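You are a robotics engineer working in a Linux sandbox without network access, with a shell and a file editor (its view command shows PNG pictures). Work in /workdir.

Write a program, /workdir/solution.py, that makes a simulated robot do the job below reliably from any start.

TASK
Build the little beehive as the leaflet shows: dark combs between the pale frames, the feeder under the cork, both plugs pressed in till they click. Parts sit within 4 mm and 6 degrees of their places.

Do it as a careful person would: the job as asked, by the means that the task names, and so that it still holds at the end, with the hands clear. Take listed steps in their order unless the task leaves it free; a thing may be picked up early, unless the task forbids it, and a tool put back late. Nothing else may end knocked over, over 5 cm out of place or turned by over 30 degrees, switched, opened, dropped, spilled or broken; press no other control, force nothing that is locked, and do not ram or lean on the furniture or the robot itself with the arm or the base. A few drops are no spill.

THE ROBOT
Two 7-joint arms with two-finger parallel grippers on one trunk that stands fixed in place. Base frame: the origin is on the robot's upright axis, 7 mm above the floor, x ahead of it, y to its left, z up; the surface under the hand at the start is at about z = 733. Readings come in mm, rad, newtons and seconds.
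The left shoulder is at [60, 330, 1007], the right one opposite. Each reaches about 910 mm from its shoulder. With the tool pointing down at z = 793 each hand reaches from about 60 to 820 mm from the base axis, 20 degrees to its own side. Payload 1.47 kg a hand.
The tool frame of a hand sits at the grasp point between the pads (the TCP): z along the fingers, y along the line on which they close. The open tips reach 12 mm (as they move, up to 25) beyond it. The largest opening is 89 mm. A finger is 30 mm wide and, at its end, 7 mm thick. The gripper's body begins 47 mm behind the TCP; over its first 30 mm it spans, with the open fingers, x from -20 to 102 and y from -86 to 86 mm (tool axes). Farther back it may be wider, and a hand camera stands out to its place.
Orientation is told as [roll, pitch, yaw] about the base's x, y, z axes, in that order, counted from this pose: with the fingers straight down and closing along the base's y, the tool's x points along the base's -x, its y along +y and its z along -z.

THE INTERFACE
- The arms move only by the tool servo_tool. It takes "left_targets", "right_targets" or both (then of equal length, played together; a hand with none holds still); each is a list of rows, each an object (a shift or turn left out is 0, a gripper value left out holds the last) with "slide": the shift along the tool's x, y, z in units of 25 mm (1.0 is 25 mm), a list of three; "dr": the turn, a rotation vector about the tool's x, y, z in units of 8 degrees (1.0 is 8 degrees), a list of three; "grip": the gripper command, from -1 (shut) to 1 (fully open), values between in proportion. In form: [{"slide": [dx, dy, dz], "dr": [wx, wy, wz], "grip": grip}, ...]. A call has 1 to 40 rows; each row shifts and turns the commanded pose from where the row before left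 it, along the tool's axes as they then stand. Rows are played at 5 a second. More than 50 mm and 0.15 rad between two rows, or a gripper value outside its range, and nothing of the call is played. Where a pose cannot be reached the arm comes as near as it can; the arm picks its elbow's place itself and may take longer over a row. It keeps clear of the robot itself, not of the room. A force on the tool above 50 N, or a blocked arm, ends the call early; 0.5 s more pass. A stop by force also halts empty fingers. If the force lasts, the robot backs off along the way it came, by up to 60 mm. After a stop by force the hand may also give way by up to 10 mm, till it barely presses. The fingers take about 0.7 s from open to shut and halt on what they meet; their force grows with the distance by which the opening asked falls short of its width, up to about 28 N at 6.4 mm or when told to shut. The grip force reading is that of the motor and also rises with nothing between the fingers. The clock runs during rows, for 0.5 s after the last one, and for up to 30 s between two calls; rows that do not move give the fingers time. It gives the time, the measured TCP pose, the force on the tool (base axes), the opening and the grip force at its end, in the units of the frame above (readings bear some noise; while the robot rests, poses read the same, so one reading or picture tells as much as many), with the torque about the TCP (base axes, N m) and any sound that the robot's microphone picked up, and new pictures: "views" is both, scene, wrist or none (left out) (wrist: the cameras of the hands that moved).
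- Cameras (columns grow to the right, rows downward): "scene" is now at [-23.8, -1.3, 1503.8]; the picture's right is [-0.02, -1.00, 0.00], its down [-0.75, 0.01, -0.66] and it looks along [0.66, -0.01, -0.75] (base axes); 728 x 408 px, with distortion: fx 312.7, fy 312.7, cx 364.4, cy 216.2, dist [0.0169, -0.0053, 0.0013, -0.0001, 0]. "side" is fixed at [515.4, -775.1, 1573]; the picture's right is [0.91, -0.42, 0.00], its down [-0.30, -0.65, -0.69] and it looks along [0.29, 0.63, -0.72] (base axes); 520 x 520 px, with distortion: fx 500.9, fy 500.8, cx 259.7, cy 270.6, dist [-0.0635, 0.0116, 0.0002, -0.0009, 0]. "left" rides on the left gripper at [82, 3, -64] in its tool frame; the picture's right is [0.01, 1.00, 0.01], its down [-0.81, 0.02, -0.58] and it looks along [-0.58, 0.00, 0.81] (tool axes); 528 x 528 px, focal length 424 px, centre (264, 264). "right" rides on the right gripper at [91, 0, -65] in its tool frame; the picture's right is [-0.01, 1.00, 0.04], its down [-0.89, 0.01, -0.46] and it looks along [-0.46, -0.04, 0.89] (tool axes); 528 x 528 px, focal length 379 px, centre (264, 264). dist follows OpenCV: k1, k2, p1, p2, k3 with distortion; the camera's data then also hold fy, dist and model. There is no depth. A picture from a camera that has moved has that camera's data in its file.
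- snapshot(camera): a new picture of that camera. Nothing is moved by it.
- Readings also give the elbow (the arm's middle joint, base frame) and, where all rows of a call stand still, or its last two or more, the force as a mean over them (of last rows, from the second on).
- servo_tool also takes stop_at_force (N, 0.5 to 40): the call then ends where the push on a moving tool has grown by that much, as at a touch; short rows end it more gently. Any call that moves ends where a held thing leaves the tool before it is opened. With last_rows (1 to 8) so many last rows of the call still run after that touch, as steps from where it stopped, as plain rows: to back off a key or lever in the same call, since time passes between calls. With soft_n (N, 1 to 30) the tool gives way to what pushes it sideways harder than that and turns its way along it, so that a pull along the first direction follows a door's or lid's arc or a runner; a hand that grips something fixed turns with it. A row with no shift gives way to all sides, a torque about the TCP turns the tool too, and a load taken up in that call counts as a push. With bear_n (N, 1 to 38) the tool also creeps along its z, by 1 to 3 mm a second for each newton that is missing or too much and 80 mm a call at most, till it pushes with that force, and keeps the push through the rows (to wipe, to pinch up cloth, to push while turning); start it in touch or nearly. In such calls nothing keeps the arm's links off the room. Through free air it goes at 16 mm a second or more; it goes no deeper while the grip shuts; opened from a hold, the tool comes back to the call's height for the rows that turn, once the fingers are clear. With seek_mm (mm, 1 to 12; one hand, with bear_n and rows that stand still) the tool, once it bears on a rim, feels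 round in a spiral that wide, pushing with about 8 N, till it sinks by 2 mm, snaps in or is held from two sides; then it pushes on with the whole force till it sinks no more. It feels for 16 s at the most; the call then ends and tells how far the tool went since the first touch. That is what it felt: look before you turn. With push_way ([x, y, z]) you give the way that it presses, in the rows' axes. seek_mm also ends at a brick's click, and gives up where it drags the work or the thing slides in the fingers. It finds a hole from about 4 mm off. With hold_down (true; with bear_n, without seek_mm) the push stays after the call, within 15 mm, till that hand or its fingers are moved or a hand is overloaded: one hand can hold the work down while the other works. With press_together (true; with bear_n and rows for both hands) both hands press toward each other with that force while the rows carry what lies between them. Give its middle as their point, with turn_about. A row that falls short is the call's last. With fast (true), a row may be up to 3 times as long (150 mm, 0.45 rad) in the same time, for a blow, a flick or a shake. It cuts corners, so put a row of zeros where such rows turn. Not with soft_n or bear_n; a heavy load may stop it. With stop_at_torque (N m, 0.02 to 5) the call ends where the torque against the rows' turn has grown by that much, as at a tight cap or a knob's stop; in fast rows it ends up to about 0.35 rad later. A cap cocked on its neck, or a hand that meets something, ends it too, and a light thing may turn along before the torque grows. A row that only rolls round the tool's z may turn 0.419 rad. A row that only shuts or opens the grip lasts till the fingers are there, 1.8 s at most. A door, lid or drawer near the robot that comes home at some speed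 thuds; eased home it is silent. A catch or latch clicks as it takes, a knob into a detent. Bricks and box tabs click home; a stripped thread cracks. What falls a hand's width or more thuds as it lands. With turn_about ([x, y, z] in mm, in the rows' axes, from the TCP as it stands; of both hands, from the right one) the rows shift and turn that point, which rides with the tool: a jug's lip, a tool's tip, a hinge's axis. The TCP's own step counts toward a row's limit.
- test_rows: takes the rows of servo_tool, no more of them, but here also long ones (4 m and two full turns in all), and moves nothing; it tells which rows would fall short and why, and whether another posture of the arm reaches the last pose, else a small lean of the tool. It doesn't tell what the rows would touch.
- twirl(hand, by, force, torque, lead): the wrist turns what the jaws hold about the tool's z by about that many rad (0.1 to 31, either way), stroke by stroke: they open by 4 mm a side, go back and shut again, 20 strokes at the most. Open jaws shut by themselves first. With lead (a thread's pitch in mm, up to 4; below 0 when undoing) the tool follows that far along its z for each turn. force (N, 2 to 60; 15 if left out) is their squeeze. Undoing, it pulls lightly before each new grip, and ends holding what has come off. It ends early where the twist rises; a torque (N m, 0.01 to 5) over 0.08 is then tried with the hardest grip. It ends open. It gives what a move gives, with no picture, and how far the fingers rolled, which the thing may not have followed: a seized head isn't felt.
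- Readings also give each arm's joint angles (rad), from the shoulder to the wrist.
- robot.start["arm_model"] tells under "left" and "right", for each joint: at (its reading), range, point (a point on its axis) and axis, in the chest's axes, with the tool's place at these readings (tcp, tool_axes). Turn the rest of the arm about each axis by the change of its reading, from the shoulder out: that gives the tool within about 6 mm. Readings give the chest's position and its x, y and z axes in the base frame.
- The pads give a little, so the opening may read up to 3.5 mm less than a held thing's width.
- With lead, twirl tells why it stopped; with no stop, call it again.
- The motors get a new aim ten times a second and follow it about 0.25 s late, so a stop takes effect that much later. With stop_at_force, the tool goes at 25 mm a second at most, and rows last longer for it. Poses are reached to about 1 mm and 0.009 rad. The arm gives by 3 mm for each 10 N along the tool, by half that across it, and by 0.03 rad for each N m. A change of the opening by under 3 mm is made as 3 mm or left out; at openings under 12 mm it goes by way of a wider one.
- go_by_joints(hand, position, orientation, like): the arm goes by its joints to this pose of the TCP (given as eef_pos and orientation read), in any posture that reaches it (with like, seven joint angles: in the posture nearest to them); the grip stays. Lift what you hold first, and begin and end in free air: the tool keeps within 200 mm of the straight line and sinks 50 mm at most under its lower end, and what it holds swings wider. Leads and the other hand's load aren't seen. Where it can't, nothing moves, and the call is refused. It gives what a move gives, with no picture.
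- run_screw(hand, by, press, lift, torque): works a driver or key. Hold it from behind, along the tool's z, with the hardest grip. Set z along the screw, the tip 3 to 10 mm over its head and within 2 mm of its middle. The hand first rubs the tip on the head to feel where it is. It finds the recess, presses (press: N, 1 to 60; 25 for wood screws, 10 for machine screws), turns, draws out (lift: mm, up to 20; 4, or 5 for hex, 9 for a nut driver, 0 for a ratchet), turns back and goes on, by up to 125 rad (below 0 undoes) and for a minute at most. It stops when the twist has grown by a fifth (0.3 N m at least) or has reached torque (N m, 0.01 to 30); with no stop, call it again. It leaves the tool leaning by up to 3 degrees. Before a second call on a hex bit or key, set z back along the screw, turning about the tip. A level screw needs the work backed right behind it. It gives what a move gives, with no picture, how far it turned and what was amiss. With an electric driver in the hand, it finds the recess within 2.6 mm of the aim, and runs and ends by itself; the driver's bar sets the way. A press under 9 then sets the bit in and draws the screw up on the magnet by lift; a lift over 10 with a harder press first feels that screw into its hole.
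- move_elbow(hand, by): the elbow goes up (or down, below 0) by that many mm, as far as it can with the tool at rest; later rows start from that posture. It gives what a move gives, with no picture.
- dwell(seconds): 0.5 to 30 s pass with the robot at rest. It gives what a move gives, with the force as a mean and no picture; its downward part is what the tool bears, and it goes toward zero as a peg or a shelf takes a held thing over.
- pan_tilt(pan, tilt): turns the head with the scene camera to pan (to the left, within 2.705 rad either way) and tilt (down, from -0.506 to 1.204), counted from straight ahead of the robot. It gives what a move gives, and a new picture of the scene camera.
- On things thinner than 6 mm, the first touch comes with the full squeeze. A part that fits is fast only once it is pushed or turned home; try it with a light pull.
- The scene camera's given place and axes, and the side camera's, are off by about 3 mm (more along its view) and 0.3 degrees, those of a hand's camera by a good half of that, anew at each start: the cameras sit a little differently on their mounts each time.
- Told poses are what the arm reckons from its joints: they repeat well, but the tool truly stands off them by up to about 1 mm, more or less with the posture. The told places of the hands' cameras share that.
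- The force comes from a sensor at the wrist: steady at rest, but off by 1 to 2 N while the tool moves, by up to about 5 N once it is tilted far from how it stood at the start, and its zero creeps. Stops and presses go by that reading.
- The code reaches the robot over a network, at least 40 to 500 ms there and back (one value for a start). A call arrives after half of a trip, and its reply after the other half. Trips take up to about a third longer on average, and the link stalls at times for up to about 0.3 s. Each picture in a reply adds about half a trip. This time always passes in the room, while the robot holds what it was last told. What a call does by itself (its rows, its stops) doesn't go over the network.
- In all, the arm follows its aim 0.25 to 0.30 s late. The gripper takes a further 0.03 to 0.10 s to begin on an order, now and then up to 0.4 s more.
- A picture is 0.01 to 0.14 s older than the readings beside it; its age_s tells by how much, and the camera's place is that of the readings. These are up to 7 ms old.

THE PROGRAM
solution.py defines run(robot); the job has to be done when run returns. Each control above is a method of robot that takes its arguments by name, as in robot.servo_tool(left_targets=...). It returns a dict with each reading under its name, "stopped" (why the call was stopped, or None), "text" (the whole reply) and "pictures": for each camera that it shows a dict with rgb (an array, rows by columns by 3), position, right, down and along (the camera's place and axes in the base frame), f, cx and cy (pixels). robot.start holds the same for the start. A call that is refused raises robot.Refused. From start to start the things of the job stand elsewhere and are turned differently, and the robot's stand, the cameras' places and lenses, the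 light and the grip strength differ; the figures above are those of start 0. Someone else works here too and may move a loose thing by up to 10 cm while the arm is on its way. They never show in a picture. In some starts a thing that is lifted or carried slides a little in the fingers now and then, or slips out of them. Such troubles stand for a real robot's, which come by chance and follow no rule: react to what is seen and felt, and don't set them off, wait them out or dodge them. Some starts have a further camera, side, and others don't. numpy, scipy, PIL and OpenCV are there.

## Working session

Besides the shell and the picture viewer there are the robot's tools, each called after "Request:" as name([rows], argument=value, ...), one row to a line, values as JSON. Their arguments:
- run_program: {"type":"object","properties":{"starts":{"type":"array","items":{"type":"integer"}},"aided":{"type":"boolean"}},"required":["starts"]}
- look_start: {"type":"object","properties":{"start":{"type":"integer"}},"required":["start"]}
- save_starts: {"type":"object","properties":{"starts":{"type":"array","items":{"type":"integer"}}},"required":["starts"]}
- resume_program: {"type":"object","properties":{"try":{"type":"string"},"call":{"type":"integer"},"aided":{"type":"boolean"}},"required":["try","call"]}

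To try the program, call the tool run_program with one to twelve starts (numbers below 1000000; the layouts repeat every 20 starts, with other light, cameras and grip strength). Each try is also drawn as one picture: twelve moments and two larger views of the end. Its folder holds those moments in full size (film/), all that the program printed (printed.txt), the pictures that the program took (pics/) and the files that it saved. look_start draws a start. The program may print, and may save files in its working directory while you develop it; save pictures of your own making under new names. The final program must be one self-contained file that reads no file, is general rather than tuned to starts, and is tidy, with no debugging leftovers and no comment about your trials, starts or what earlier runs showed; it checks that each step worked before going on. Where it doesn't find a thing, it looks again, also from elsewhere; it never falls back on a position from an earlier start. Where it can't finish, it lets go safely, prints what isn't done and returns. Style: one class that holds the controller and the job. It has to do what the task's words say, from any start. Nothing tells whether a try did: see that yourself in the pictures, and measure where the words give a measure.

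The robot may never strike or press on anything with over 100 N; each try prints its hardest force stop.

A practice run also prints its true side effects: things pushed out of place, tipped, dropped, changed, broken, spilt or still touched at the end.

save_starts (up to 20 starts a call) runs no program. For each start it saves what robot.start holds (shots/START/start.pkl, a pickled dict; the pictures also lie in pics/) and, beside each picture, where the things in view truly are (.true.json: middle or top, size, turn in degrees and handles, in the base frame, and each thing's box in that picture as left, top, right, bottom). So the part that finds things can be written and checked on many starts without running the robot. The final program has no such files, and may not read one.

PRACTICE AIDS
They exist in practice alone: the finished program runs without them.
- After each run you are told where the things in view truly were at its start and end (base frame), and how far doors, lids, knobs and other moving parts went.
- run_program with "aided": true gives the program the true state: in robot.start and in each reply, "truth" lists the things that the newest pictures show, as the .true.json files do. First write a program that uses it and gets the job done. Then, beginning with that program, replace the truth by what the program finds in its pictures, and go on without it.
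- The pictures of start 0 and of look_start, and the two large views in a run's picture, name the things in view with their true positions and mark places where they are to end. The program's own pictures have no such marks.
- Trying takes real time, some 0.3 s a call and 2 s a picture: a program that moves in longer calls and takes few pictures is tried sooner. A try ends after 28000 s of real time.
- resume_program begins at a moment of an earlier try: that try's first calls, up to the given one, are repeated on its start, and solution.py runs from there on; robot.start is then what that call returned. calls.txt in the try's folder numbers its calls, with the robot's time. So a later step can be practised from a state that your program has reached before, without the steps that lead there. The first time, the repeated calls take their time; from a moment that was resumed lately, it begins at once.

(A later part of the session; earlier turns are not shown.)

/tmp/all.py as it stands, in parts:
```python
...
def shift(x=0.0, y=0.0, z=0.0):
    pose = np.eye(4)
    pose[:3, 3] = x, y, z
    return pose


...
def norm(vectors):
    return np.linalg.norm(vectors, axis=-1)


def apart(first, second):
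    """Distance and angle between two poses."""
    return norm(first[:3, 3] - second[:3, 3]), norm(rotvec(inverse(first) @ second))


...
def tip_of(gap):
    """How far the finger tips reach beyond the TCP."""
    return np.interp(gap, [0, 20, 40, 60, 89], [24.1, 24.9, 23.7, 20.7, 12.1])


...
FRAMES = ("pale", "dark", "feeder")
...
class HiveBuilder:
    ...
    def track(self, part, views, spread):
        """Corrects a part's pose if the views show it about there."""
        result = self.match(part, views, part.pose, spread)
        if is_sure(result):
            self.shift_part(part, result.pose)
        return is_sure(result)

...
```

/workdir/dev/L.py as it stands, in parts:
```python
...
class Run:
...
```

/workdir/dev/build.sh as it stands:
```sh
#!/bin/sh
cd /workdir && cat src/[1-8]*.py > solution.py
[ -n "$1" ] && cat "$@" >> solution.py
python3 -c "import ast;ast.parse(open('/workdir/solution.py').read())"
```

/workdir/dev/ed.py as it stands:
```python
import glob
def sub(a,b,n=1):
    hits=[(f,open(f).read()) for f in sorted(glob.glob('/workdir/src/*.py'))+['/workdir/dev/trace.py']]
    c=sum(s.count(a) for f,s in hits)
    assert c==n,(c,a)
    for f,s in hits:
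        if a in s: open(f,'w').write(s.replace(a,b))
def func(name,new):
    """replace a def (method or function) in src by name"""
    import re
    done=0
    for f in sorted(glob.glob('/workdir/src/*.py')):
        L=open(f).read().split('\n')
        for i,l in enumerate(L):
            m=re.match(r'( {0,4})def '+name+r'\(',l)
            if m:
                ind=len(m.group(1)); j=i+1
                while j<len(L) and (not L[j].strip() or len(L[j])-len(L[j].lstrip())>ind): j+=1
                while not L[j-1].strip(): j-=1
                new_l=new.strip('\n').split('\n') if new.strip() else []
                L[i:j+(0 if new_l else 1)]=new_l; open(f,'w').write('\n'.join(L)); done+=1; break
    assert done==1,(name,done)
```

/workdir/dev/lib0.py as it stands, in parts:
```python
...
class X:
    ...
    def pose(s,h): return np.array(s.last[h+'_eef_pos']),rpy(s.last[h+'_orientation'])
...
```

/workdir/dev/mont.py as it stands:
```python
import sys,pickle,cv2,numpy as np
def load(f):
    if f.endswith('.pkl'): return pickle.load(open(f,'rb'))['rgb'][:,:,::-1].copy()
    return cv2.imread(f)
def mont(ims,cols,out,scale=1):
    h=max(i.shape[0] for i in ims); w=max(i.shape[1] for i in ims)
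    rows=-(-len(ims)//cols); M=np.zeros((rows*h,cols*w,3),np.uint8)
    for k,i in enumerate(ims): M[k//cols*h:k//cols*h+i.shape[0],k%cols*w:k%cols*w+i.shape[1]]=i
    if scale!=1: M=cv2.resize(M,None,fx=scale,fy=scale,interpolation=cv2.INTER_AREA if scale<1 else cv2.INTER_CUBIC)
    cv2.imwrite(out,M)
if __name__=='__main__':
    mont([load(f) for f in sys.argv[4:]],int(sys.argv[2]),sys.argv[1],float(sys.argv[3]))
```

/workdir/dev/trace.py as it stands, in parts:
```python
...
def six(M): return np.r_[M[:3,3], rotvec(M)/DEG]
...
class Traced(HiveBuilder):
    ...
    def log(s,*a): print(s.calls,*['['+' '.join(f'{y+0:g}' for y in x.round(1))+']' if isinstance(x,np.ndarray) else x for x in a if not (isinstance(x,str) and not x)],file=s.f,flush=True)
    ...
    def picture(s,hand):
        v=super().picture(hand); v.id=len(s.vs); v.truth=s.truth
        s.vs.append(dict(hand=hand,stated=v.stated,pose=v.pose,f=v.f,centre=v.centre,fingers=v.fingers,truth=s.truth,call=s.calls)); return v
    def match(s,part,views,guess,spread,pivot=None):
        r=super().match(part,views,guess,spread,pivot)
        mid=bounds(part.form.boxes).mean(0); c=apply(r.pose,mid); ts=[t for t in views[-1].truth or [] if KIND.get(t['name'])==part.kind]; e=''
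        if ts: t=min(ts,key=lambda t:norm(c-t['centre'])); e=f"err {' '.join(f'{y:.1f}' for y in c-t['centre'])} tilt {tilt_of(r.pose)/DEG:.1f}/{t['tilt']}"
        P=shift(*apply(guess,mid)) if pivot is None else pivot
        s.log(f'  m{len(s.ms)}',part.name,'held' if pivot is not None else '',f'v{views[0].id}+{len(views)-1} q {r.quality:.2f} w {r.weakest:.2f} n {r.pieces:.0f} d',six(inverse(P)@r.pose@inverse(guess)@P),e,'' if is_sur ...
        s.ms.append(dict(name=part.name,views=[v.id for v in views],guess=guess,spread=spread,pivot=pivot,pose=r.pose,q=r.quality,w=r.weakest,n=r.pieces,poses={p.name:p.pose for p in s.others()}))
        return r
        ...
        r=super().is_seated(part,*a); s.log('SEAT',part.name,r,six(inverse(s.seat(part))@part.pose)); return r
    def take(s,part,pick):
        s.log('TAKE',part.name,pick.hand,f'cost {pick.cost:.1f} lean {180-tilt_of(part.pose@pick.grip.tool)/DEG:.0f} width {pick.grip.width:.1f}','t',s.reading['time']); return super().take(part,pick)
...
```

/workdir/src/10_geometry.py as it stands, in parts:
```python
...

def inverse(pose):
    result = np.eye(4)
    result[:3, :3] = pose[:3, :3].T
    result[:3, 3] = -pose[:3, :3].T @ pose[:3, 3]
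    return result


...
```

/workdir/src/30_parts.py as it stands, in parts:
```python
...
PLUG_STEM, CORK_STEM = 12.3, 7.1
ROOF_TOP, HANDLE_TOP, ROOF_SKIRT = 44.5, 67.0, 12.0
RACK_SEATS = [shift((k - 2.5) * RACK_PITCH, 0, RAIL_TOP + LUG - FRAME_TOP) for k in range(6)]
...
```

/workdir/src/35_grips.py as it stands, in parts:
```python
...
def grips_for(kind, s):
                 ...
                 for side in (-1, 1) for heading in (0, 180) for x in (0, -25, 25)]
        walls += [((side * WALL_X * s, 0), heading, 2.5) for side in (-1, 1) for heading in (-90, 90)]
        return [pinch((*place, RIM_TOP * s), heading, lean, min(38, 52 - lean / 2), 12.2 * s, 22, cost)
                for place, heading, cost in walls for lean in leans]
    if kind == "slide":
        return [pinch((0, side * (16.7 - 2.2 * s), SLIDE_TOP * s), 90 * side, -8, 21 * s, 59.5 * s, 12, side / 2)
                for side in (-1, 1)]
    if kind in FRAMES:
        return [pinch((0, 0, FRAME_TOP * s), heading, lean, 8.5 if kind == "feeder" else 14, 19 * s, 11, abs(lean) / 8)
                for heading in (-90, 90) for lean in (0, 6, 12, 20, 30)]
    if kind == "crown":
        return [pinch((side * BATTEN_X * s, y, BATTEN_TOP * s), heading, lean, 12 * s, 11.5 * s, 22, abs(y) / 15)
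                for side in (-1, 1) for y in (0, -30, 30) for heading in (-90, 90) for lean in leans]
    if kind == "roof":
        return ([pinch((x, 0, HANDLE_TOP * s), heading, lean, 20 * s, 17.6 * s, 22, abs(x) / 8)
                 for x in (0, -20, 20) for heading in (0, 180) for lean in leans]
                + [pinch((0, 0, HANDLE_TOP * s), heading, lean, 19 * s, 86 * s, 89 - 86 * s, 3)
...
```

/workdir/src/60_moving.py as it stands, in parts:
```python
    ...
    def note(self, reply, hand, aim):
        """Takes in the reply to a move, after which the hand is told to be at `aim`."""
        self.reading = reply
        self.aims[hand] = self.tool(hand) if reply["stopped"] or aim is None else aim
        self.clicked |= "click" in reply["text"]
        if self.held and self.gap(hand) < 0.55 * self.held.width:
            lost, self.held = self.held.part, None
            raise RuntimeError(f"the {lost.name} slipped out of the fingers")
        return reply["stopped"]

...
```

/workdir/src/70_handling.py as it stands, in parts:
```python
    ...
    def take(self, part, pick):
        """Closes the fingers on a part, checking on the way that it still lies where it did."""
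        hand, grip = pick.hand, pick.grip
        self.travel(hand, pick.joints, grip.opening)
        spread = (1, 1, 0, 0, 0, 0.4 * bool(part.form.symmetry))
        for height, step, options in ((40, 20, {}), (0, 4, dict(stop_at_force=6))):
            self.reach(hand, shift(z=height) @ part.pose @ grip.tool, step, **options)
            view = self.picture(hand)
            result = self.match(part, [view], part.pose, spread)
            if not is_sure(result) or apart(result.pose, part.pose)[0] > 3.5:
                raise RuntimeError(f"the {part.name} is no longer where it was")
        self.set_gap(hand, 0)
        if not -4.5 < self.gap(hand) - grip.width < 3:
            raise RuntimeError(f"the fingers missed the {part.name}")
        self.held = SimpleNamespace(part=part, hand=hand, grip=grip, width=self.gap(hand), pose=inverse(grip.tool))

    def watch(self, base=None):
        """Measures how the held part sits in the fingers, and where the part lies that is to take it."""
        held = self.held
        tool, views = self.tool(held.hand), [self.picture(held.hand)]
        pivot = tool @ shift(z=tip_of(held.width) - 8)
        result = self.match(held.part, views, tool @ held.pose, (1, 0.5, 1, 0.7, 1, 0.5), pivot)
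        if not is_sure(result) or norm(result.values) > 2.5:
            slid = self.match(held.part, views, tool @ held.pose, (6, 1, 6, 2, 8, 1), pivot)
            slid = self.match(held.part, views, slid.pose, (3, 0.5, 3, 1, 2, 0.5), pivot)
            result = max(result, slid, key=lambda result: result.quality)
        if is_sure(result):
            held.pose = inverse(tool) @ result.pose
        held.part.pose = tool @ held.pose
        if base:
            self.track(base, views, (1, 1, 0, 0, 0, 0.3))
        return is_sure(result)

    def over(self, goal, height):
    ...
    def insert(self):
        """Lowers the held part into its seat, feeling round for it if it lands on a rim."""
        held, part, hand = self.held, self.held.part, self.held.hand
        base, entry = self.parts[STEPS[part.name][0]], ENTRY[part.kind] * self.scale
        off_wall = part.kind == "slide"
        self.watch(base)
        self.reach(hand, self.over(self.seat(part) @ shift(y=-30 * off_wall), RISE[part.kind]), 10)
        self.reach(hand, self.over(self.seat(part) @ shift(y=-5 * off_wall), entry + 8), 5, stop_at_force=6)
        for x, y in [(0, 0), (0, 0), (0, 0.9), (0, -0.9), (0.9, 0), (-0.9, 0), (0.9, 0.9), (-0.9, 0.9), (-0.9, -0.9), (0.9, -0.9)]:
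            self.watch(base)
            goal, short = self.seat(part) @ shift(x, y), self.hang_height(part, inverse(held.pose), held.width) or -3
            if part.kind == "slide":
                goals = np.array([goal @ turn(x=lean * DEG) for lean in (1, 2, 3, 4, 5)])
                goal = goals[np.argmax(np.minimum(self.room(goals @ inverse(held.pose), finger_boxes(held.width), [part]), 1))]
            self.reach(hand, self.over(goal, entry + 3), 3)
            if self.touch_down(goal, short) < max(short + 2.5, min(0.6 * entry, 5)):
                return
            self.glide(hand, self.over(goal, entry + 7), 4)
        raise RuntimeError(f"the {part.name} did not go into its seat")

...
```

Request:
run_program(starts=[3,1,7], aided=true)

```text
start 3: the program ran to its end; ended at 817 s after 550 calls; force stops 0; side effects: none; picture: runs/015_start3/film.png
truly, at the start (base frame, mm): hive floor middle [546.0, -38.0, 756.0], turned 15.0 degrees; yellow hive body middle [863.0, -317.0, 798.0], turned 141.0 degrees; pale wax frame middle [589.0, -409.0, 804.0], turned -96.0 degrees; dark comb frame middle [612.0, -197.0, 804.0], turned -96.0 degrees; dark comb frame middle [593.0, -367.0, 804.0], turned -96.0 degrees; dark comb frame middle [598.0, -324.0, 804.0], turned -96.0 degrees; pale wax frame middle [603.0, -282.0, 804.0], turned -96.0 degrees; green feeder middle [607.0, -239.0, 804.0], turned -96.0 degrees; crown board middle [806.0, -31.0, 751.0], turned -97.0 degrees; blue entrance slide middle [588.0, 238.0, 769.0], turned -96.0 degrees; zinc hive roof middle [779.0, 280.0, 774.0], turned -77.0 degrees; cork bung middle [591.0, 166.0, 751.0], turned 7.0 degrees; red cell plug middle [594.0, 291.0, 756.0], turned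 -101.0 degrees
truly, at the end (base frame, mm): hive floor middle [466.0, -28.0, 756.0], turned 15.0 degrees; yellow hive body middle [464.0, -20.0, 818.0], turned 15.0 degrees; pale wax frame middle [510.0, -3.0, 821.0], turned 15.0 degrees; dark comb frame middle [416.0, -28.0, 821.0], turned 15.0 degrees; dark comb frame middle [479.0, -11.0, 821.0], turned -165.0 degrees; dark comb frame middle [447.0, -20.0, 821.0], turned -165.0 degrees; pale wax frame middle [385.0, -36.0, 821.0], turned 15.0 degrees; green feeder middle [541.0, 5.0, 821.0], turned -165.0 degrees; crown board middle [462.0, -15.0, 878.0], turned 15.0 degrees; blue entrance slide middle [483.0, -90.0, 790.0], turned -165.0 degrees; zinc hive roof middle [460.0, -14.0, 891.0], turned -165.0 degrees; cork bung middle [541.0, 5.0, 877.0], turned -39.0 degrees; red cell plug middle [462.0, -15.0, 875.0], turned 154.0 degrees
Setback: the body is no longer where it was
solution.py:163: RuntimeWarning: invalid value encountered in arcsin
  swivel = np.arcsin(frame3[:, 2, 1])
Setback: the roof is no longer where it was
Setback: the roof is no longer where it was
Setback: the roof was not found
Not in place: roof
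t 817 real 734 calls 550 pics 178

start 1: the program ran to its end; ended at 323 s after 220 calls; force stops 0; side effects: none; picture: runs/015_start1/film.png
truly, at the start (base frame, mm): hive floor middle [523.0, -25.0, 753.0], turned -176.0 degrees; yellow hive body middle [850.0, -353.0, 797.0], turned -145.0 degrees; pale wax frame middle [608.0, -388.0, 803.0], turned -91.0 degrees; dark comb frame middle [611.0, -162.0, 803.0], turned -91.0 degrees; dark comb frame middle [609.0, -343.0, 803.0], turned -91.0 degrees; dark comb frame middle [610.0, -298.0, 803.0], turned -91.0 degrees; pale wax frame middle [610.0, -253.0, 803.0], turned -91.0 degrees; green feeder middle [611.0, -208.0, 803.0], turned -91.0 degrees; crown board middle [776.0, 0.0, 748.0], turned -1.0 degrees; blue entrance slide middle [547.0, 260.0, 766.0], turned -91.0 degrees; zinc hive roof middle [734.0, 198.0, 771.0], turned 180.0 degrees; cork bung middle [456.0, 196.0, 747.0], turned -130.0 degrees; red cell plug middle [578.0, 236.0, 750.0], turned -40.0 degrees
truly, at the end (base frame, mm): hive floor middle [449.0, -2.0, 753.0], turned -176.0 degrees; yellow hive body middle [449.0, -12.0, 818.0], turned -176.0 degrees; pale wax frame middle [608.0, -388.0, 803.0], turned -91.0 degrees; dark comb frame middle [611.0, -162.0, 803.0], turned -91.0 degrees; dark comb frame middle [609.0, -343.0, 803.0], turned -91.0 degrees; dark comb frame middle [610.0, -298.0, 803.0], turned -91.0 degrees; pale wax frame middle [535.0, -11.0, 821.0], turned -176.0 degrees; green feeder middle [611.0, -208.0, 803.0], turned -91.0 degrees; crown board middle [776.0, 0.0, 748.0], turned -1.0 degrees; blue entrance slide middle [443.0, 65.0, 788.0], turned 4.0 degrees; zinc hive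 roof middle [734.0, 198.0, 771.0], turned 180.0 degrees; cork bung middle [456.0, 196.0, 747.0], turned -130.0 degrees; red cell plug middle [578.0, 236.0, 750.0], turned -40.0 degrees
Setback: the body is no longer where it was
Setback: the pale 1 did not go into its seat
Setback: no hand can take the pale 1
Setback: no hand can take the pale 1
Setback: no hand can take the pale 1
Not in place: pale 1, dark 1, dark 2, dark 3, pale 2, feeder, crown, plug, cork, roof
t 323 real 282 calls 220 pics 71

start 7: the program ran to its end; ended at 549 s after 368 calls; force stops 0; side effects: none; picture: runs/015_start7/film.png
truly, at the start (base frame, mm): hive floor middle [475.0, 62.0, 754.0], turned 153.0 degrees; yellow hive body middle [920.0, -298.0, 797.0], turned -65.0 degrees; pale wax frame middle [692.0, -348.0, 803.0], turned -84.0 degrees; dark comb frame middle [669.0, -130.0, 803.0], turned -84.0 degrees; dark comb frame middle [687.0, -304.0, 803.0], turned -84.0 degrees; dark comb frame middle [683.0, -261.0, 803.0], turned -84.0 degrees; pale wax frame middle [678.0, -217.0, 803.0], turned -84.0 degrees; green feeder middle [674.0, -174.0, 803.0], turned -84.0 degrees; crown board middle [749.0, 129.0, 749.0], turned 58.0 degrees; blue entrance slide middle [556.0, 282.0, 767.0], turned -84.0 degrees; zinc hive roof middle [698.0, 437.0, 772.0], turned 11.0 degrees; cork bung middle [427.0, 246.0, 749.0], turned -90.0 degrees; red cell plug middle [623.0, 291.0, 752.0], turned -125.0 degrees
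truly, at the end (base frame, mm): hive floor middle [451.0, 5.0, 754.0], turned 149.0 degrees; yellow hive body middle [447.0, -4.0, 818.0], turned 149.0 degrees; pale wax frame middle [515.0, -50.0, 821.0], turned -31.0 degrees; dark comb frame middle [430.0, 0.0, 821.0], turned -31.0 degrees; dark comb frame middle [487.0, -34.0, 821.0], turned -31.0 degrees; dark comb frame middle [459.0, -17.0, 821.0], turned -31.0 degrees; pale wax frame middle [401.0, 18.0, 821.0], turned -31.0 degrees; green feeder middle [373.0, 35.0, 821.0], turned -31.0 degrees; crown board middle [749.0, 129.0, 749.0], turned 58.0 degrees; blue entrance slide middle [485.0, 61.0, 788.0], turned -31.0 degrees; zinc hive roof middle [698.0, 437.0, 772.0], turned 11.0 degrees; cork bung middle [427.0, 246.0, 749.0], turned -90.0 degrees; red cell plug middle [623.0, 291.0, 752.0], turned -125.0 degrees
solution.py:163: RuntimeWarning: invalid value encountered in arcsin
  swivel = np.arcsin(frame3[:, 2, 1])
Setback: the feeder is no longer where it was
Setback: the arm found no free way
Setback: the feeder is no longer where it was
Not in place: feeder, crown, plug, cork, roof
t 549 real 483 calls 368 pics 110
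```

```bash
cd /workdir; sed -n '/TAKE crown/,$p' runs/015_start3/log.txt | sed '/SETBACK/q' | grep -v "\. g[lr] " | cut -c1-330 | sed -n '8,200p'
```

```text
339    . sr [5.1 0 -10.9] at [795.3 -72.9 788.1] F [-0.2 0.4 -1.4] g 11.3 off [-0.3 -0.7 -0.1 0.2]
340    . sr [11.8 0 -25.4] at [796.4 -71.4 817.2] F [-0.3 0.4 -1.1] g 11.3 off [0.8 0.8 1 0.2]
341   m141 crown held v108+0 q 0.65 w 0.51 n 127 d [-0.7 0.2 0.4 0 -0.1 0.1] err -0.7 0.3 -0.4 tilt 0.2/0
344   m142 crown held v109+0 q 0.66 w 0.62 n 127 d [-0.2 -0.2 -0.2 0 0.1 -0.1] err -0.2 -0.7 0.2 tilt 0.5/1
344   m143 body v109+0 q 0.75 w 0.96 n 28 d [0 0.1 0 0 0 0.1] err -0.6 0.5 0.7 tilt 0.0/0
345    . sr [0.1 0.2 0.8] at [502.4 -8.6 943.4] F [0.2 0.5 -0.8] g 11.3 off [0 0.1 0.2 0.3]
346    . sr [-11.1 -0.1 23.9] stop6 at [502.3 -8.3 916.3] F [0.2 0.5 -0.5] g 11.3 off [-0.1 0.4 -0.5 0.2]
347   m144 crown held v110+0 q 0.66 w 0.60 n 127 d [0.2 -0.1 -0.1 -0.1 -0.1 -0.1] err -0.1 -0.4 -0.3 tilt 0.4/1
347   m145 body v110+0 q 0.69 w 0.68 n 44 d [0.3 -0.5 0.1 0 0 -0.1] err -0.3 0.0 0.7 tilt 0.0/0
348    . sr [-2.8 0.3 4.2] at [503 -9.7 911.5] F [0.2 0.5 -0.5] g 11.3 off [0.1 -0.4 -0.4 0.2]
349    . sr [-4.9 0 10.5] stop5 at [503.3 -9.3 903.2] F [0.1 0.2 0.6] g 11.3 TOUCH off [0.4 0 3 0.3]
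349  DOWN crown left -0.0
350    . sr [0 0 0] at [503.3 -9.3 903.3] F [0.3 0.4 0.5] g 32.4 off [0 0 0.1 0.1]
351    . sr [6.4 0 -13.6] at [502.7 -9.2 918.6] F [0.2 0.4 0.5] g 32.4 off [-0.6 0.1 0.4 0]
352    . sr [4.2 0 -44.1] at [506.7 -23.7 960.4] F [0.1 0.5 0.3] g 32.4 off [-0.6 -0.1 0.5 0.2]
353    . sr [0 0 0] at [506.7 -23.5 960.3] F [0.2 0.5 0.4] g 88.3 off [-0.6 0.1 0.4 0.1]
357   m146 body v111+1 q 0.74 w 0.73 n 500 d [-0.1 0.3 0.3 0 0 -0.1] err -0.4 0.4 0.8 tilt 0.0/0
357   m147 crown v111+1 q 0.74 w 0.68 n 400 d [0.2 0 0.1 0.2 0.3 0] err -0.5 -0.0 0.3 tilt 0.0/0
357   m148 crown v111+1 q 0.82 w 0.76 n 399 d [-0.1 0.4 -1.2 0.6 0.2 0] err -0.9 0.4 -1.0 tilt 0.0/0
357 SEAT crown True [0.2 -0.1 0 0.2 0.2 0]
362   m149 plug v113+1 q 0.44 w 0.41 n 184 d [0.1 -0.3 0.4 -0.1 0.2 0] err 0.4 -0.1 -0.0 tilt 0.2/0
362 TAKE plug left cost 0.8 lean 0 width 20.5 t 529.9
363    . sl [0 0 0] at [604.4 283.9 843.7] F [0 0.3 -0.4] g 33.6 off [0.5 0.4 -0.9 0]
365    . sl [0 0 10] at [594.8 291.1 822.2] F [0.2 0.4 0.1] g 33.6 off [0.3 0.2 -0.5 0.3]
366   m150 plug v115+0 q 0.56 w 0.54 n 90 d [0.2 -0.1 0 0 0 0] err 0.7 -0.2 -0.0 tilt 0.2/0
367    . sl [0.2 0 40] stop6 at [594.3 291.2 782.5] F [0.1 0.2 0] g 33.6 off [-0.2 0.3 -0.2 0.3]
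368   m151 plug v116+0 q 0.47 w 0.45 n 84 d [0.3 0.3 0 0 0 0] err 0.7 0.1 -0.0 tilt 0.2/0
369    . sl [0 0 0] at [594.3 291.2 782.6] F [0.2 0 0.2] g 20.5 off [-0.2 0.3 -0.1 0.3]
370    . sl [-0.1 0 -12] at [594.5 291.4 794.9] F [-0.1 0.3 -0.3] g 20.5 off [0 0.5 0.2 0.3]
371    . sl [-0.2 0 -38] at [594.6 291.2 833.5] F [0.3 0.2 0.2] g 20.5 off [0.1 0.3 0.8 0.3]
372   m152 plug held v117+0 q 0.57 w 0.61 n 68 d [-1.4 0.6 1.8 0.2 -0.2 0] err -0.0 -1.2 -2.1 tilt 0.4/0
372   m153 plug held v117+0 q 0.64 w 0.62 n 71 d [-2.8 0.6 3.3 0.2 0 0] err -1.0 -2.1 -3.5 tilt 0.3/0
372   m154 plug held v117+0 q 0.64 w 0.62 n 71 d [0 0 0 0 0 0] err -1.0 -2.1 -3.5 tilt 0.3/0
375   m155 plug held v118+0 q 0.57 w 0.55 n 72 d [-0.3 0 0.4 -0.3 1 0] err -1.4 2.5 -3.4 tilt 2.9/2
375   m156 crown v118+0 q 0.47 w 0.45 n 207 d [-0.5 0.5 0.1 0 0 0] err -1.0 0.4 0.3 tilt 0.0/0
376    . sl [-3.9 -2.2 41.6] at [463.5 -18.6 931.6] F [-0.1 0.4 -0.1] g 20.5 off [0.2 -0.2 0.7 0.2]
377   m157 plug held v119+0 q 0.54 w 0.50 n 74 d [-0.7 -0.3 0.2 0 0.1 0] err -1.8 2.9 -4.1 tilt 0.1/1
377   m158 crown v119+0 q 0.37 w 0.28 n 177 d [-1 2.1 0.4 0 0 -0.3] err -2.1 2.5 0.5 tilt 0.0/0
378    . sl [-1.1 0.3 10.1] at [462.1 -17.4 921.3] F [0.4 0.4 0.2] g 20.5 off [-0.3 0.1 0.5 0.2]
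379    . sl [0.2 0 9.5] stop5 at [462.5 -17.6 911.1] F [0.1 0.4 0.2] g 20.5 off [0.1 -0.1 -0.2 0.2]
379  DOWN plug left 3.8
380    . sl [0 0 0] bear36 seek3 at [458.8 -14.8 901.5] F [0.4 0.2 0.2] g 20.5 it sank and bears again, or is held from two sides {'the left tool went since the first touch': [-3.5, 2.8, -1.2], 'heard': 'snap'}
381    . sl [0 0 0] at [458.8 -14.8 901.5] F [0.2 0.5 0.1] g 33.1 off [0 0 0 0.1]
382    . sl [0.1 0.2 -15] at [459.8 -14.9 916.2] F [0.2 0.6 -0.2] g 33.1 off [1 -0.1 -0.3 0.2]
383    . sl [0.1 0.1 -45] at [459.3 -14.5 960.8] F [0.3 0.2 -0.4] g 33.1 off [0.2 -0.2 -0.7 0.1]
384    . sl [0 0 0] at [459.7 -14.1 960.9] F [0 0 -0.1] g 88.8 off [0.6 0.2 -0.6 0.1]
388   m159 crown v120+1 q 0.21 w 0.14 n 318 d [1.6 -0.6 1.4 0 0 -1.3] err 2.5 0.8 0.9 tilt 0.0/0 UNSURE
388   m160 plug v120+1 q 0.29 w 0.26 n 185 d [-1.1 -3.5 1.8 -0.2 0.1 0] err -0.1 -2.0 -0.5 tilt 0.0/0 UNSURE
388   m161 plug v120+1 q 0.38 w 0.29 n 148 d [-1.5 -1.7 -1 1.5 1.2 0] err -0.7 -0.2 -3.3 tilt 0.0/0
388 SEAT plug True [-2.2 -1 -3 1.8 0.7 0]
394   m162 cork v122+1 q 0.47 w 0.39 n 178 d [-0.3 -0.1 0.1 -1.1 -0.1 0] err -0.7 0.2 -0.2 tilt 1.1/0
394 TAKE cork left cost 0.3 lean 1 width 31.9 t 583.1
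395    . sl [0 0 0] at [582.1 170.1 844.5] F [0.1 0.2 0.1] g 44.4 off [-0.3 -0.1 0.4 0.2]
397    . sl [0.2 0 10] at [590.3 166.2 816] F [0.2 0.6 0.1] g 44.4 off [0.1 -0.5 0.9 0.2]
398   m163 cork v124+0 q 0.45 w 0.48 n 87 d [1 -0.4 0 0 0 0] err 0.3 -0.2 -0.2 tilt 1.1/0
399    . sl [0.8 -0.1 40] stop6 at [590 167 775.5] F [0 0.5 0.1] g 44.4 off [-0.2 0.3 0.4 0.1]
400   m164 cork v125+0 q 0.38 w 0.41 n 92 d [1.1 0.1 0 0 0 0] err 0.4 0.3 -0.2 tilt 1.1/0
401    . sl [0 0 0] at [590 167 775.8] F [0.1 0.3 0] g 30.4 off [-0.2 0.3 0.7 0.1]
402    . sl [-0.2 0 -12] at [590.2 166.6 787.4] F [0.2 0.1 -0.3] g 30.4 off [0 -0.1 0.3 0.1]
403    . sl [-0.7 0.1 -38] at [590 166.9 825] F [0.4 0.4 -0.3] g 30.4 off [-0.2 0.2 -0.1 0.1]
404   m165 cork held v126+0 q 0.43 w 0.45 n 64 d [-0.6 0.2 0.5 0.1 1.7 0] err 0.2 0.0 -0.8 tilt 0.6/0
407   m166 cork held v127+0 q 0.50 w 0.46 n 62 d [-0.1 0.3 0 -0.2 -0.1 0] err 0.7 -0.2 -0.2 tilt 12.4/12
407   m167 crown v127+0 q 0.26 w 0.17 n 131 d [2.3 -3.3 1.4 0 0 -0.8] err 3.3 -1.8 0.9 tilt 0.0/0 UNSURE
408    . sl [34.4 -29.9 143] at [541.8 11.2 923.4] F [0 0.4 -0.2] g 30.4 off [-0.1 0 0.1 0.2]
409   m168 cork held v128+0 q 0.44 w 0.39 n 63 d [0.9 0.1 -0.1 -0.2 0.3 0] err 1.0 -0.3 -0.3 tilt 0.5/0
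409   m169 crown v128+0 q 0.23 w 0.13 n 121 d [-0.4 -0.8 1.4 0 0 -0.3] err 0.5 0.7 0.9 tilt 0.0/0 UNSURE
410    . sl [-0.5 0.1 12.1] at [541 10.1 911.2] F [0.2 0.6 -0.1] g 30.4 off [-0.3 -0.5 -0.1 0.2]
411    . sl [0.2 0 4.7] stop5 at [541.1 10.3 907.6] F [-0.1 0.6 1.7] g 30.4 off [-0.2 -0.3 1 0.2]
411  DOWN cork left 5.0
412    . sl [0 0 0] bear36 seek3 at [538.9 6 901.4] F [-0.9 1.5 2.4] g 30.4 it sank and bears again, or is held from two sides {'the left tool went since the first touch': [-2.1, -4.2, -6.2], 'heard': 'snap'}
413    . sl [0 0 0] at [540.3 5.8 901.3] F [-0.2 0.9 -0.3] g 45.3 off [1.4 -0.2 -0.1 0]
414    . sl [-0.6 -0.1 -15] at [540.1 5.8 916] F [-0.1 0.6 -0.4] g 45.3 off [1.2 -0.2 -0.4 0]
415    . sl [-0.4 -0.1 -45] at [541.2 6.7 961.1] F [-0.1 0.3 -0.1] g 45.3 off [1.2 0 -0.3 0.1]
416    . sl [0 0 0] at [541.2 6.7 961.1] F [-0.2 0.3 -0.2] g 88.8 off [1.2 0 -0.3 0.1]
420   m170 crown v129+1 q 0.30 w 0.19 n 180 d [-0.6 -4.5 1.4 0 0 -1.2] err -0.7 -3.0 0.9 tilt 0.0/0 UNSURE
420   m171 cork v129+1 q 0.23 w 0.23 n 179 d [-2.9 -1.9 1.3 0.2 -0.1 0] err -0.7 3.1 -0.9 tilt 0.0/0 UNSURE
420   m172 cork v129+1 q 0.36 w 0.29 n 146 d [-3.6 -4.3 -1.2 -1.5 -0.8 0] err -1.3 0.6 -3.3 tilt 0.0/0 UNSURE
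420 SEAT cork False [-3.7 -4.4 1.2 -0.2 0.1 0]
424   m173 cork v131+1 q 0.42 w 0.32 n 176 d [-0.1 -0.3 0.7 1.8 0.7 0] err -0.2 0.1 0.3 tilt 1.9/0
424 TAKE cork right cost 0.7 lean 2 width 31.9 t 631.5
426    . sr [0 0 0] at [249.6 -600 1099.2] F [-0.1 0 0.1] g 45.3 off [-0.4 0 -0.8 0.3]
428    . sr [0 0.3 10] at [538.8 4.6 941.3] F [-0.1 0.1 0.5] g 45.3 off [-0.3 0.2 -0.3 0.2]
429   m174 cork v133+0 q 0.61 w 0.64 n 84 d [-0.8 0.1 0 0 0 0] err -1.0 0.2 0.3 tilt 1.9/0
430    . sr [-0.1 1.3 40] stop6 at [538.2 4.7 900.7] F [-0.1 0 0.3] g 45.3 off [-0.9 0.3 -0.9 0.2]
431   m175 cork v134+0 q 0.51 w 0.55 n 80 d [-0.7 0.6 0 0 0 0] err -0.9 0.7 0.3 tilt 1.9/0
432    . sr [0 0 0] at [538.3 4.7 901] F [-0.1 0 0.4] g 30.8 off [-0.8 0.3 -0.6 0.2]
433    . sr [0 -0.4 -12] at [539 4.6 913.5] F [-0.1 -0.1 -0.7] g 30.8 off [-0.1 0.2 -0.1 0.3]
434    . sr [0.1 -1.3 -38] at [538.9 4.6 950.4] F [-0.2 0 -1.1] g 30.8 off [-0.2 0.2 -1.2 0.2]
435   m176 cork held v135+0 q 0.34 w 0.34 n 64 d [-0.8 0 0.8 0 0.1 0] err -1.2 -1.1 -1.7 tilt 1.8/8 UNSURE
435   m177 cork held v135+0 q 0.62 w 0.58 n 70 d [-1.1 -0.2 0.2 -1.3 7.2 0] err -0.5 -0.7 -1.0 tilt 7.4/8
435   m178 cork held v135+0 q 0.62 w 0.60 n 70 d [0 0 0 -0.1 0 0] err -0.5 -0.7 -1.0 tilt 7.4/8
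437   m179 cork held v136+0 q 0.63 w 0.61 n 70 d [0 0.2 0.2 0 0.1 0] err -0.8 -0.5 -0.9 tilt 6.6/7
437   m180 crown v136+0 q 0.23 w 0.22 n 94 d [0.7 2.4 1.4 0 0 0.2] err 2.7 -40.1 -87.1 tilt 0.0/7 UNSURE
438    . sr [-8.3 42.6 74.4] at [543.7 12.3 922.9] F [-0.2 -0.1 -0.7] g 30.8 off [-0.8 1 0 0.2]
439   m181 cork held v137+0 q 0.57 w 0.53 n 70 d [-0.3 -0.2 0.3 0.1 0.1 0] err -0.9 -0.9 -0.7 tilt 0.4/0
439   m182 crown v137+0 q 0.14 w 0.05 n 76 d [0.4 -1.4 1.4 0 0 -0.2] err -2.7 -4.9 -20.1 tilt 0.0/0 UNSURE
440    . sr [1.9 0.5 11.6] at [544.6 12.4 911.6] F [-0.3 -0.1 -0.7] g 30.8 off [-0.3 1 0.5 0.1]
441    . sr [0.6 0.1 4.6] stop5 at [544.5 11.9 906.9] F [-0.5 0.1 0.5] g 30.8 off [-0.4 0.5 0.4 0.2]
441  DOWN cork left 4.4
442    . sr [0 0 0] bear36 seek3 at [543.3 6 900.9] F [-0.9 0.4 1.3] g 30.4 it sank and bears again, or is held from two sides {'the right tool went since the first touch': [-1.1, -6.0, -5.7]}
443    . sr [0 0 0] at [543.3 6 900.9] F [-0.4 0 0.5] g 44.4 off [0 0 0 0]
444    . sr [-2 -0.3 -14.9] at [543.8 6.2 916.3] F [-0.4 0 0.1] g 44.4 off [0.5 0.2 0.4 0.1]
445    . sr [-1.3 -0.2 -44.9] at [548.3 7.3 960.8] F [-0.4 0.1 0.3] g 44.4 off [0.5 -0.2 0.2 0.1]
446    . sr [0 0 0] at [548.4 7.4 960.8] F [-0.3 0 0.2] g 88.8 off [0.6 -0.1 0.2 0.1]
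450   m183 crown v138+1 q 0.29 w 0.17 n 199 d [0.6 -0.7 1.4 0 0 -0.5] err -1.5 1.7 0.9 tilt 0.0/0 UNSURE
450   m184 cork v138+1 q 0.37 w 0.30 n 175 d [0.6 -3.8 1.3 0.1 0.1 0] err 0.8 1.2 -0.9 tilt 0.0/0
450   m185 cork v138+1 q 0.42 w 0.33 n 177 d [-0.4 -2.3 3.2 2.3 -0.5 0] err -0.2 2.7 1.0 tilt 0.0/0
450 SEAT cork True [-0.5 -4.2 0 0.1 0 0]
455   m186 roof v140+1 q 0.60 w 0.55 n 366 d [-0.3 -0.5 0 0 0 0.1] err -0.5 -0.5 -1.0 tilt 0.0/0
455 TAKE roof left cost 0.5 lean 15 width 16.5 t 690.0
456    . sl [0 0 0] at [687 416.7 947.4] F [-0.2 1 0.2] g 38.9 off [0.4 -0.3 0.2 0.3]
458    . sl [-2.6 0 9.7] at [777.6 282.3 853.1] F [0.1 0.8 0.2] g 38.9 off [-0.2 -0.2 -0.3 0.3]
459   m187 roof v142+0 q 0.62 w 0.61 n 103 d [-0.1 0.6 0 0 0 -0.1] err -0.6 0.1 -1.0 tilt 0.0/0
460    . sl [-10.4 0 38.6] stop6 at [777.6 281.6 813.3] F [0 0.7 -0.1] g 38.9 off [-0.2 -0.9 -0.1 0.4]
461   m188 roof v143+0 q 0.49 w 0.16 n 63 d [0.1 -0.1 0 0 0 -0.1] err -0.4 -0.6 -1.0 tilt 0.0/0 UNSURE
461 SETBACK RuntimeError: the roof is no longer where it was
```

View /workdir/runs/015_start3/film.png

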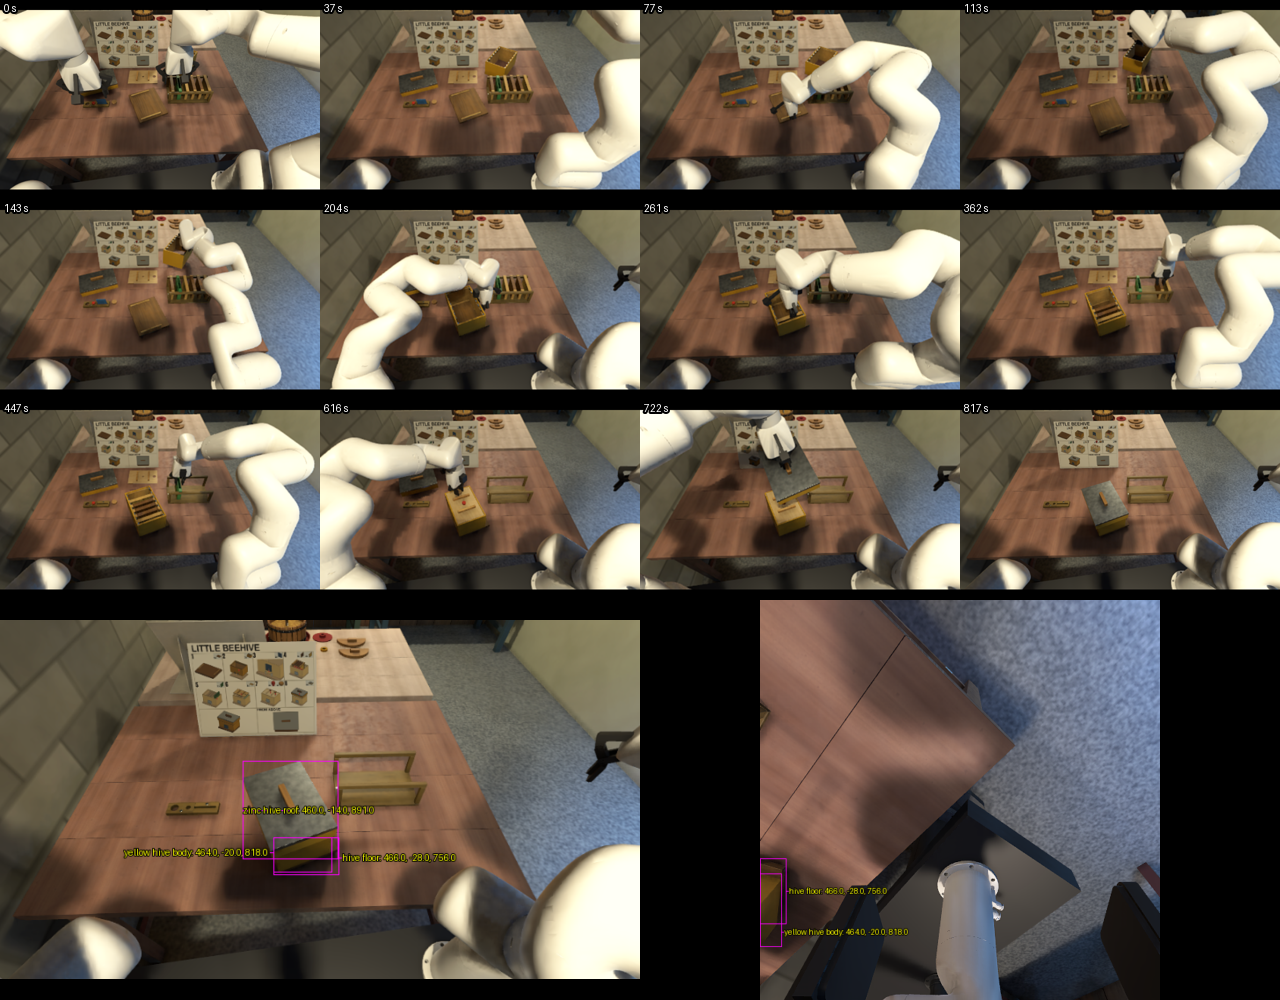

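```bash
cd /workdir/dev && cat > t2.py <<'E'
from L import *
R=Run('015_start3')
print([f"{np.linalg.det(m['pose'])-1:.0e}" for m in R.ms if m['name']in('body','crown')][8::4])
E
python3 t2.py; cd ..; sed -n '/TAKE pale 1/,$p' runs/015_start1/log.txt | sed '/SETBACK/q' | grep -v "\. g[lr] " | cut -c1-150 | sed -n '7,34p'; sed -n '/TAKE roof/,$p' runs/015_start3/log.txt | grep -E "DOWN|held|SEAT|TOUCH" | cut -c1-150; grep -B1 "body is no" runs/015_start[13]/log.txt | cut -c1-150
```

```text
['0e+00', '0e+00', '-1e-16', '-3e-16', '-2e-15', '9e-14', '7e-12', '6e-10', '5e-08', '4e-06', '3e-04', '-1e-15', '3e-03', '2e-02', '2e-01', '2e-01']
153    . sr [0 0 0] at [610.2 -252.6 862.6] F [-0.1 0.4 -0.1] g 18.7 off [0.3 0.3 0 0.2]
154    . sr [0 0 -12] at [609.6 -252.9 874.5] F [-0.1 0.3 -0.3] g 18.5 off [-0.3 0 -0.1 0.2]
155    . sr [0 0 -113] at [609.5 -253.1 987.6] F [0.2 0.5 -0.1] g 18.5 off [-0.4 -0.2 0 0.2]
156   m75 pale 1 held v53+0 q 0.68 w 0.61 n 59 d [-0.2 -0.1 1.7 0 0.1 -0.1] err 0.2 -0.2 -1.1 tilt 0.2/0
159   m76 pale 1 held v54+0 q 0.71 w 0.68 n 60 d [-0.1 -0.5 0.4 0.2 -0.2 -0.1] err 0.3 -0.0 -1.5 tilt 0.3/0
159   m77 body v54+0 q 0.71 w 0.61 n 315 d [0.4 0.1 0 0 0 0.3] err 0.7 -0.4 0.2 tilt 0.1/0
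160    . sr [-0.6 0.3 3.4] at [535.2 -11.2 1007.4] F [-0.2 0.1 -0.2] g 18.5 off [-0.5 -0.2 -0.1 0.3]
161    . sr [-0.2 -0.5 100.9] stop6 at [535.4 -10.9 906.2] F [-0.1 0.4 -0.2] g 18.5 off [-0.3 0.1 -0.4 0.3]
162   m78 pale 1 held v55+0 q 0.75 w 0.71 n 43 d [0.2 0 -0.4 0 0.2 0] err 1.1 -0.2 -1.5 tilt 0.4/0
162   m79 body v55+0 q 0.61 w 0.51 n 204 d [0 0.4 0 0 0 -0.1] err 0.7 0.1 0.2 tilt 0.1/0
163    . sr [-0.4 -0.1 5.4] at [535.8 -11.3 900.8] F [-0.2 0.3 -0.1] g 18.5 off [0.2 -0.7 -0.4 0.3]
164    . sr [0 -0.1 15.2] stop5 at [535.7 -11.1 889] F [0.1 -0.1 0.8] g 18.5 TOUCH off [0.1 -0.5 3.1 0.3]
164  DOWN pale 1 left 6.9
165    . sr [-0.6 0.1 -16.2] at [535.1 -10.4 904.6] F [0 0 -0.3] g 18.5 off [-0.5 0.2 -0.6 0.3]
166   m80 pale 1 held v56+0 q 0.68 w 0.49 n 44 d [-0.1 0.2 -0.1 0.1 0 0.1] err 0.5 -0.4 -1.0 tilt 0.2/0
166   m81 body v56+0 q 0.58 w 0.50 n 204 d [-0.4 0 0 0 0 0] err 0.3 0.1 0.2 tilt 0.1/0
167    . sr [0.1 0.2 4.1] at [535.2 -10.4 901] F [0 -0.1 -0.1] g 18.5 off [-0.2 0.3 -0.1 0.3]
168    . sr [0 -0.1 15.2] stop5 at [535.7 -10.6 888.9] F [0.3 0.7 3.2] g 18.5 off [0.3 0.1 3 0.5]
168  DOWN pale 1 left 6.9
169    . sr [0 0.1 -19.2] at [534.8 -10.6 904.7] F [-0.1 0 0] g 18.5 off [-0.6 0.1 -0.4 0.3]
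170   m82 pale 1 held v57+0 q 0.72 w 0.65 n 42 d [0.1 0 0.1 0 0.2 0] err 1.1 -0.8 -1.0 tilt 0.4/0
170   m83 body v57+0 q 0.59 w 0.52 n 204 d [0 -0.3 0 0 0 0.1] err 0.3 -0.3 0.2 tilt 0.1/0
171    . sr [1.1 0 3.9] at [534.8 -12 900.9] F [0.1 0.2 -0.4] g 18.5 off [-0.7 -0.3 -0.3 0.4]
172    . sr [0.1 -0.1 15.3] stop5 at [535.4 -11.7 889] F [-0.3 0.1 0.9] g 18.5 TOUCH off [-0.1 0 3.1 0.3]
172  DOWN pale 1 left 6.9
173    . sr [0 -0.1 -16.2] at [535.1 -11.5 904.8] F [-0.5 0.4 -1] g 18.5 off [-0.4 0.2 -0.4 0.3]
174   m84 pale 1 held v58+0 q 0.73 w 0.72 n 42 d [0 -0.1 -0.1 -0.1 -0.1 0] err 0.9 -0.3 -1.9 tilt 0.5/1
174   m85 body v58+0 q 0.59 w 0.53 n 196 d [-0.1 -0.2 0 0 0 0] err 0.2 -0.4 0.2 tilt 0.1/0
478   m192 roof held v148+0 q 0.58 w 0.15 n 55 d [-0.7 0.5 0.4 0.2 0.1 -0.1] err 0.1 -0.4 -1.1 tilt 0.3/0 UNSURE
478   m193 roof held v148+0 q 0.56 w 0.27 n 51 d [-2.7 -0.1 -0.2 -0.3 0 -0.2] err -0.0 1.8 -1.1 tilt 0.7/0
478   m194 roof held v148+0 q 0.56 w 0.28 n 51 d [0 0 0 0 0 0] err -0.0 1.8 -1.1 tilt 0.7/0
480   m195 roof held v149+0 q 0.64 w 0.46 n 54 d [-1.4 0.4 0.1 0.1 0.1 0] err 1.2 -0.1 -1.5 tilt 19.4/20
483   m197 roof held v150+0 q 0.63 w 0.48 n 54 d [0.1 0 0.3 0 -0.3 0.1] err 0.7 0.4 -1.5 tilt 0.5/0
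485  DOWN roof left -2.7
493 SEAT roof False [-4.4 13.3 -16.3 0 -0.1 0.3]
runs/015_start1/log.txt-63   m42 body v24+0 q 0.19 w 0.18 n 286 d [0.7 0.4 0 0 0 -0.3] err -84.3 -25.0 -0.2 tilt 0.0/0 UNSURE
runs/015_start1/log.txt:63 SETBACK RuntimeError: the body is no longer where it was
--
runs/015_start3/log.txt-63   m42 body v24+0 q 0.08 w 0.05 n 195 d [0.2 0.6 0 0 0 0.1] err -65.0 -10.4 -0.2 tilt 0.0/0 UNSURE
runs/015_start3/log.txt:63 SETBACK RuntimeError: the body is no longer where it was
```

```bash
cd /workdir/dev && python3 - <<'E'
from ed import *
func('inverse','''
def inverse(pose):
    return np.linalg.inv(pose)
''')
sub('swivel = np.arcsin(frame3[:, 2, 1])','swivel = np.arcsin(np.clip(frame3[:, 2, 1], -1, 1))')
sub('44.5, 67.0, 12.0','44.5, 67.0, 15.0')
sub('self.clicked |= "click" in reply["text"]','self.clicked |= any(sound in str(reply.get("heard")) for sound in ("snap", "click"))')
sub('8.5 if kind == "feeder" else 14,','8.5 if kind == "feeder" else 13,')
sub('''< max(short + 2.5, min(0.6 * entry, 5)):''','''< (entry - 4 if part.kind in FRAMES else min(0.6 * entry, 5)):''')
func('is_sure','''
def is_sure(result, weakest=0.2):
    return result.quality > 0.36 and result.weakest > weakest
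''')
sub('if not is_sure(result) or apart(result.pose, part.pose)[0] > 3.5:','if not is_sure(result, 0.1) or apart(result.pose, part.pose)[0] > 3.5:')
func('watch','''
    def watch(self, base=None):
        """Measures how the held part sits in the fingers, and where the part lies that is to take it."""
        held = self.held
        tool, views = self.tool(held.hand), [self.picture(held.hand)]
        pivot = tool @ shift(z=tip_of(held.width) - 8)
        result = self.match(held.part, views, tool @ held.pose, (0.7, 0.7, 0, 0.7, 0.7, 0.5), shift(*pivot[:3, 3]))
        slid = self.match(held.part, views, tool @ held.pose, (6, 1, 6, 2, 8, 1), pivot)
        if slid.quality > result.quality + 0.12:
            result = self.match(held.part, views, slid.pose, (3, 0.5, 3, 1, 2, 0.5), pivot)
        if is_sure(result, 0.1):
            held.pose = inverse(tool) @ result.pose
        held.part.pose = tool @ held.pose
        if base:
            self.track(base, views, (1, 1, 0, 0, 0, 0.3))
        return is_sure(result, 0.1)
''')
sub("""    def take(s,part,pick):""","""    def watch(s,*a):
        b=s.held.pose; r=super().watch(*a); P=shift(z=16); d=six(inverse(P)@s.held.pose@inverse(b)@P)
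        if norm(d)>2.5 or not r: s.log('SLID' if r else 'BLIND',s.held.part.name,d)
        return r
    def take(s,part,pick):""")
E
cat > sm.sh <<'E'
#!/bin/sh
for d in /workdir/runs/$1*; do echo "== $(basename $d): $(grep -E 'SLID|BLIND|SETBACK|SEAT.*False|REFUSED|DOWN' $d/log.txt | sed -E 's/^[0-9]+ +DOWN (.).*left /\1/; s/RuntimeError: //' | cut -c1-70 | tr '\n' ';')"; done
E
cd .. && sh dev/build.sh dev/trace.py
```

```text
(no output)
```

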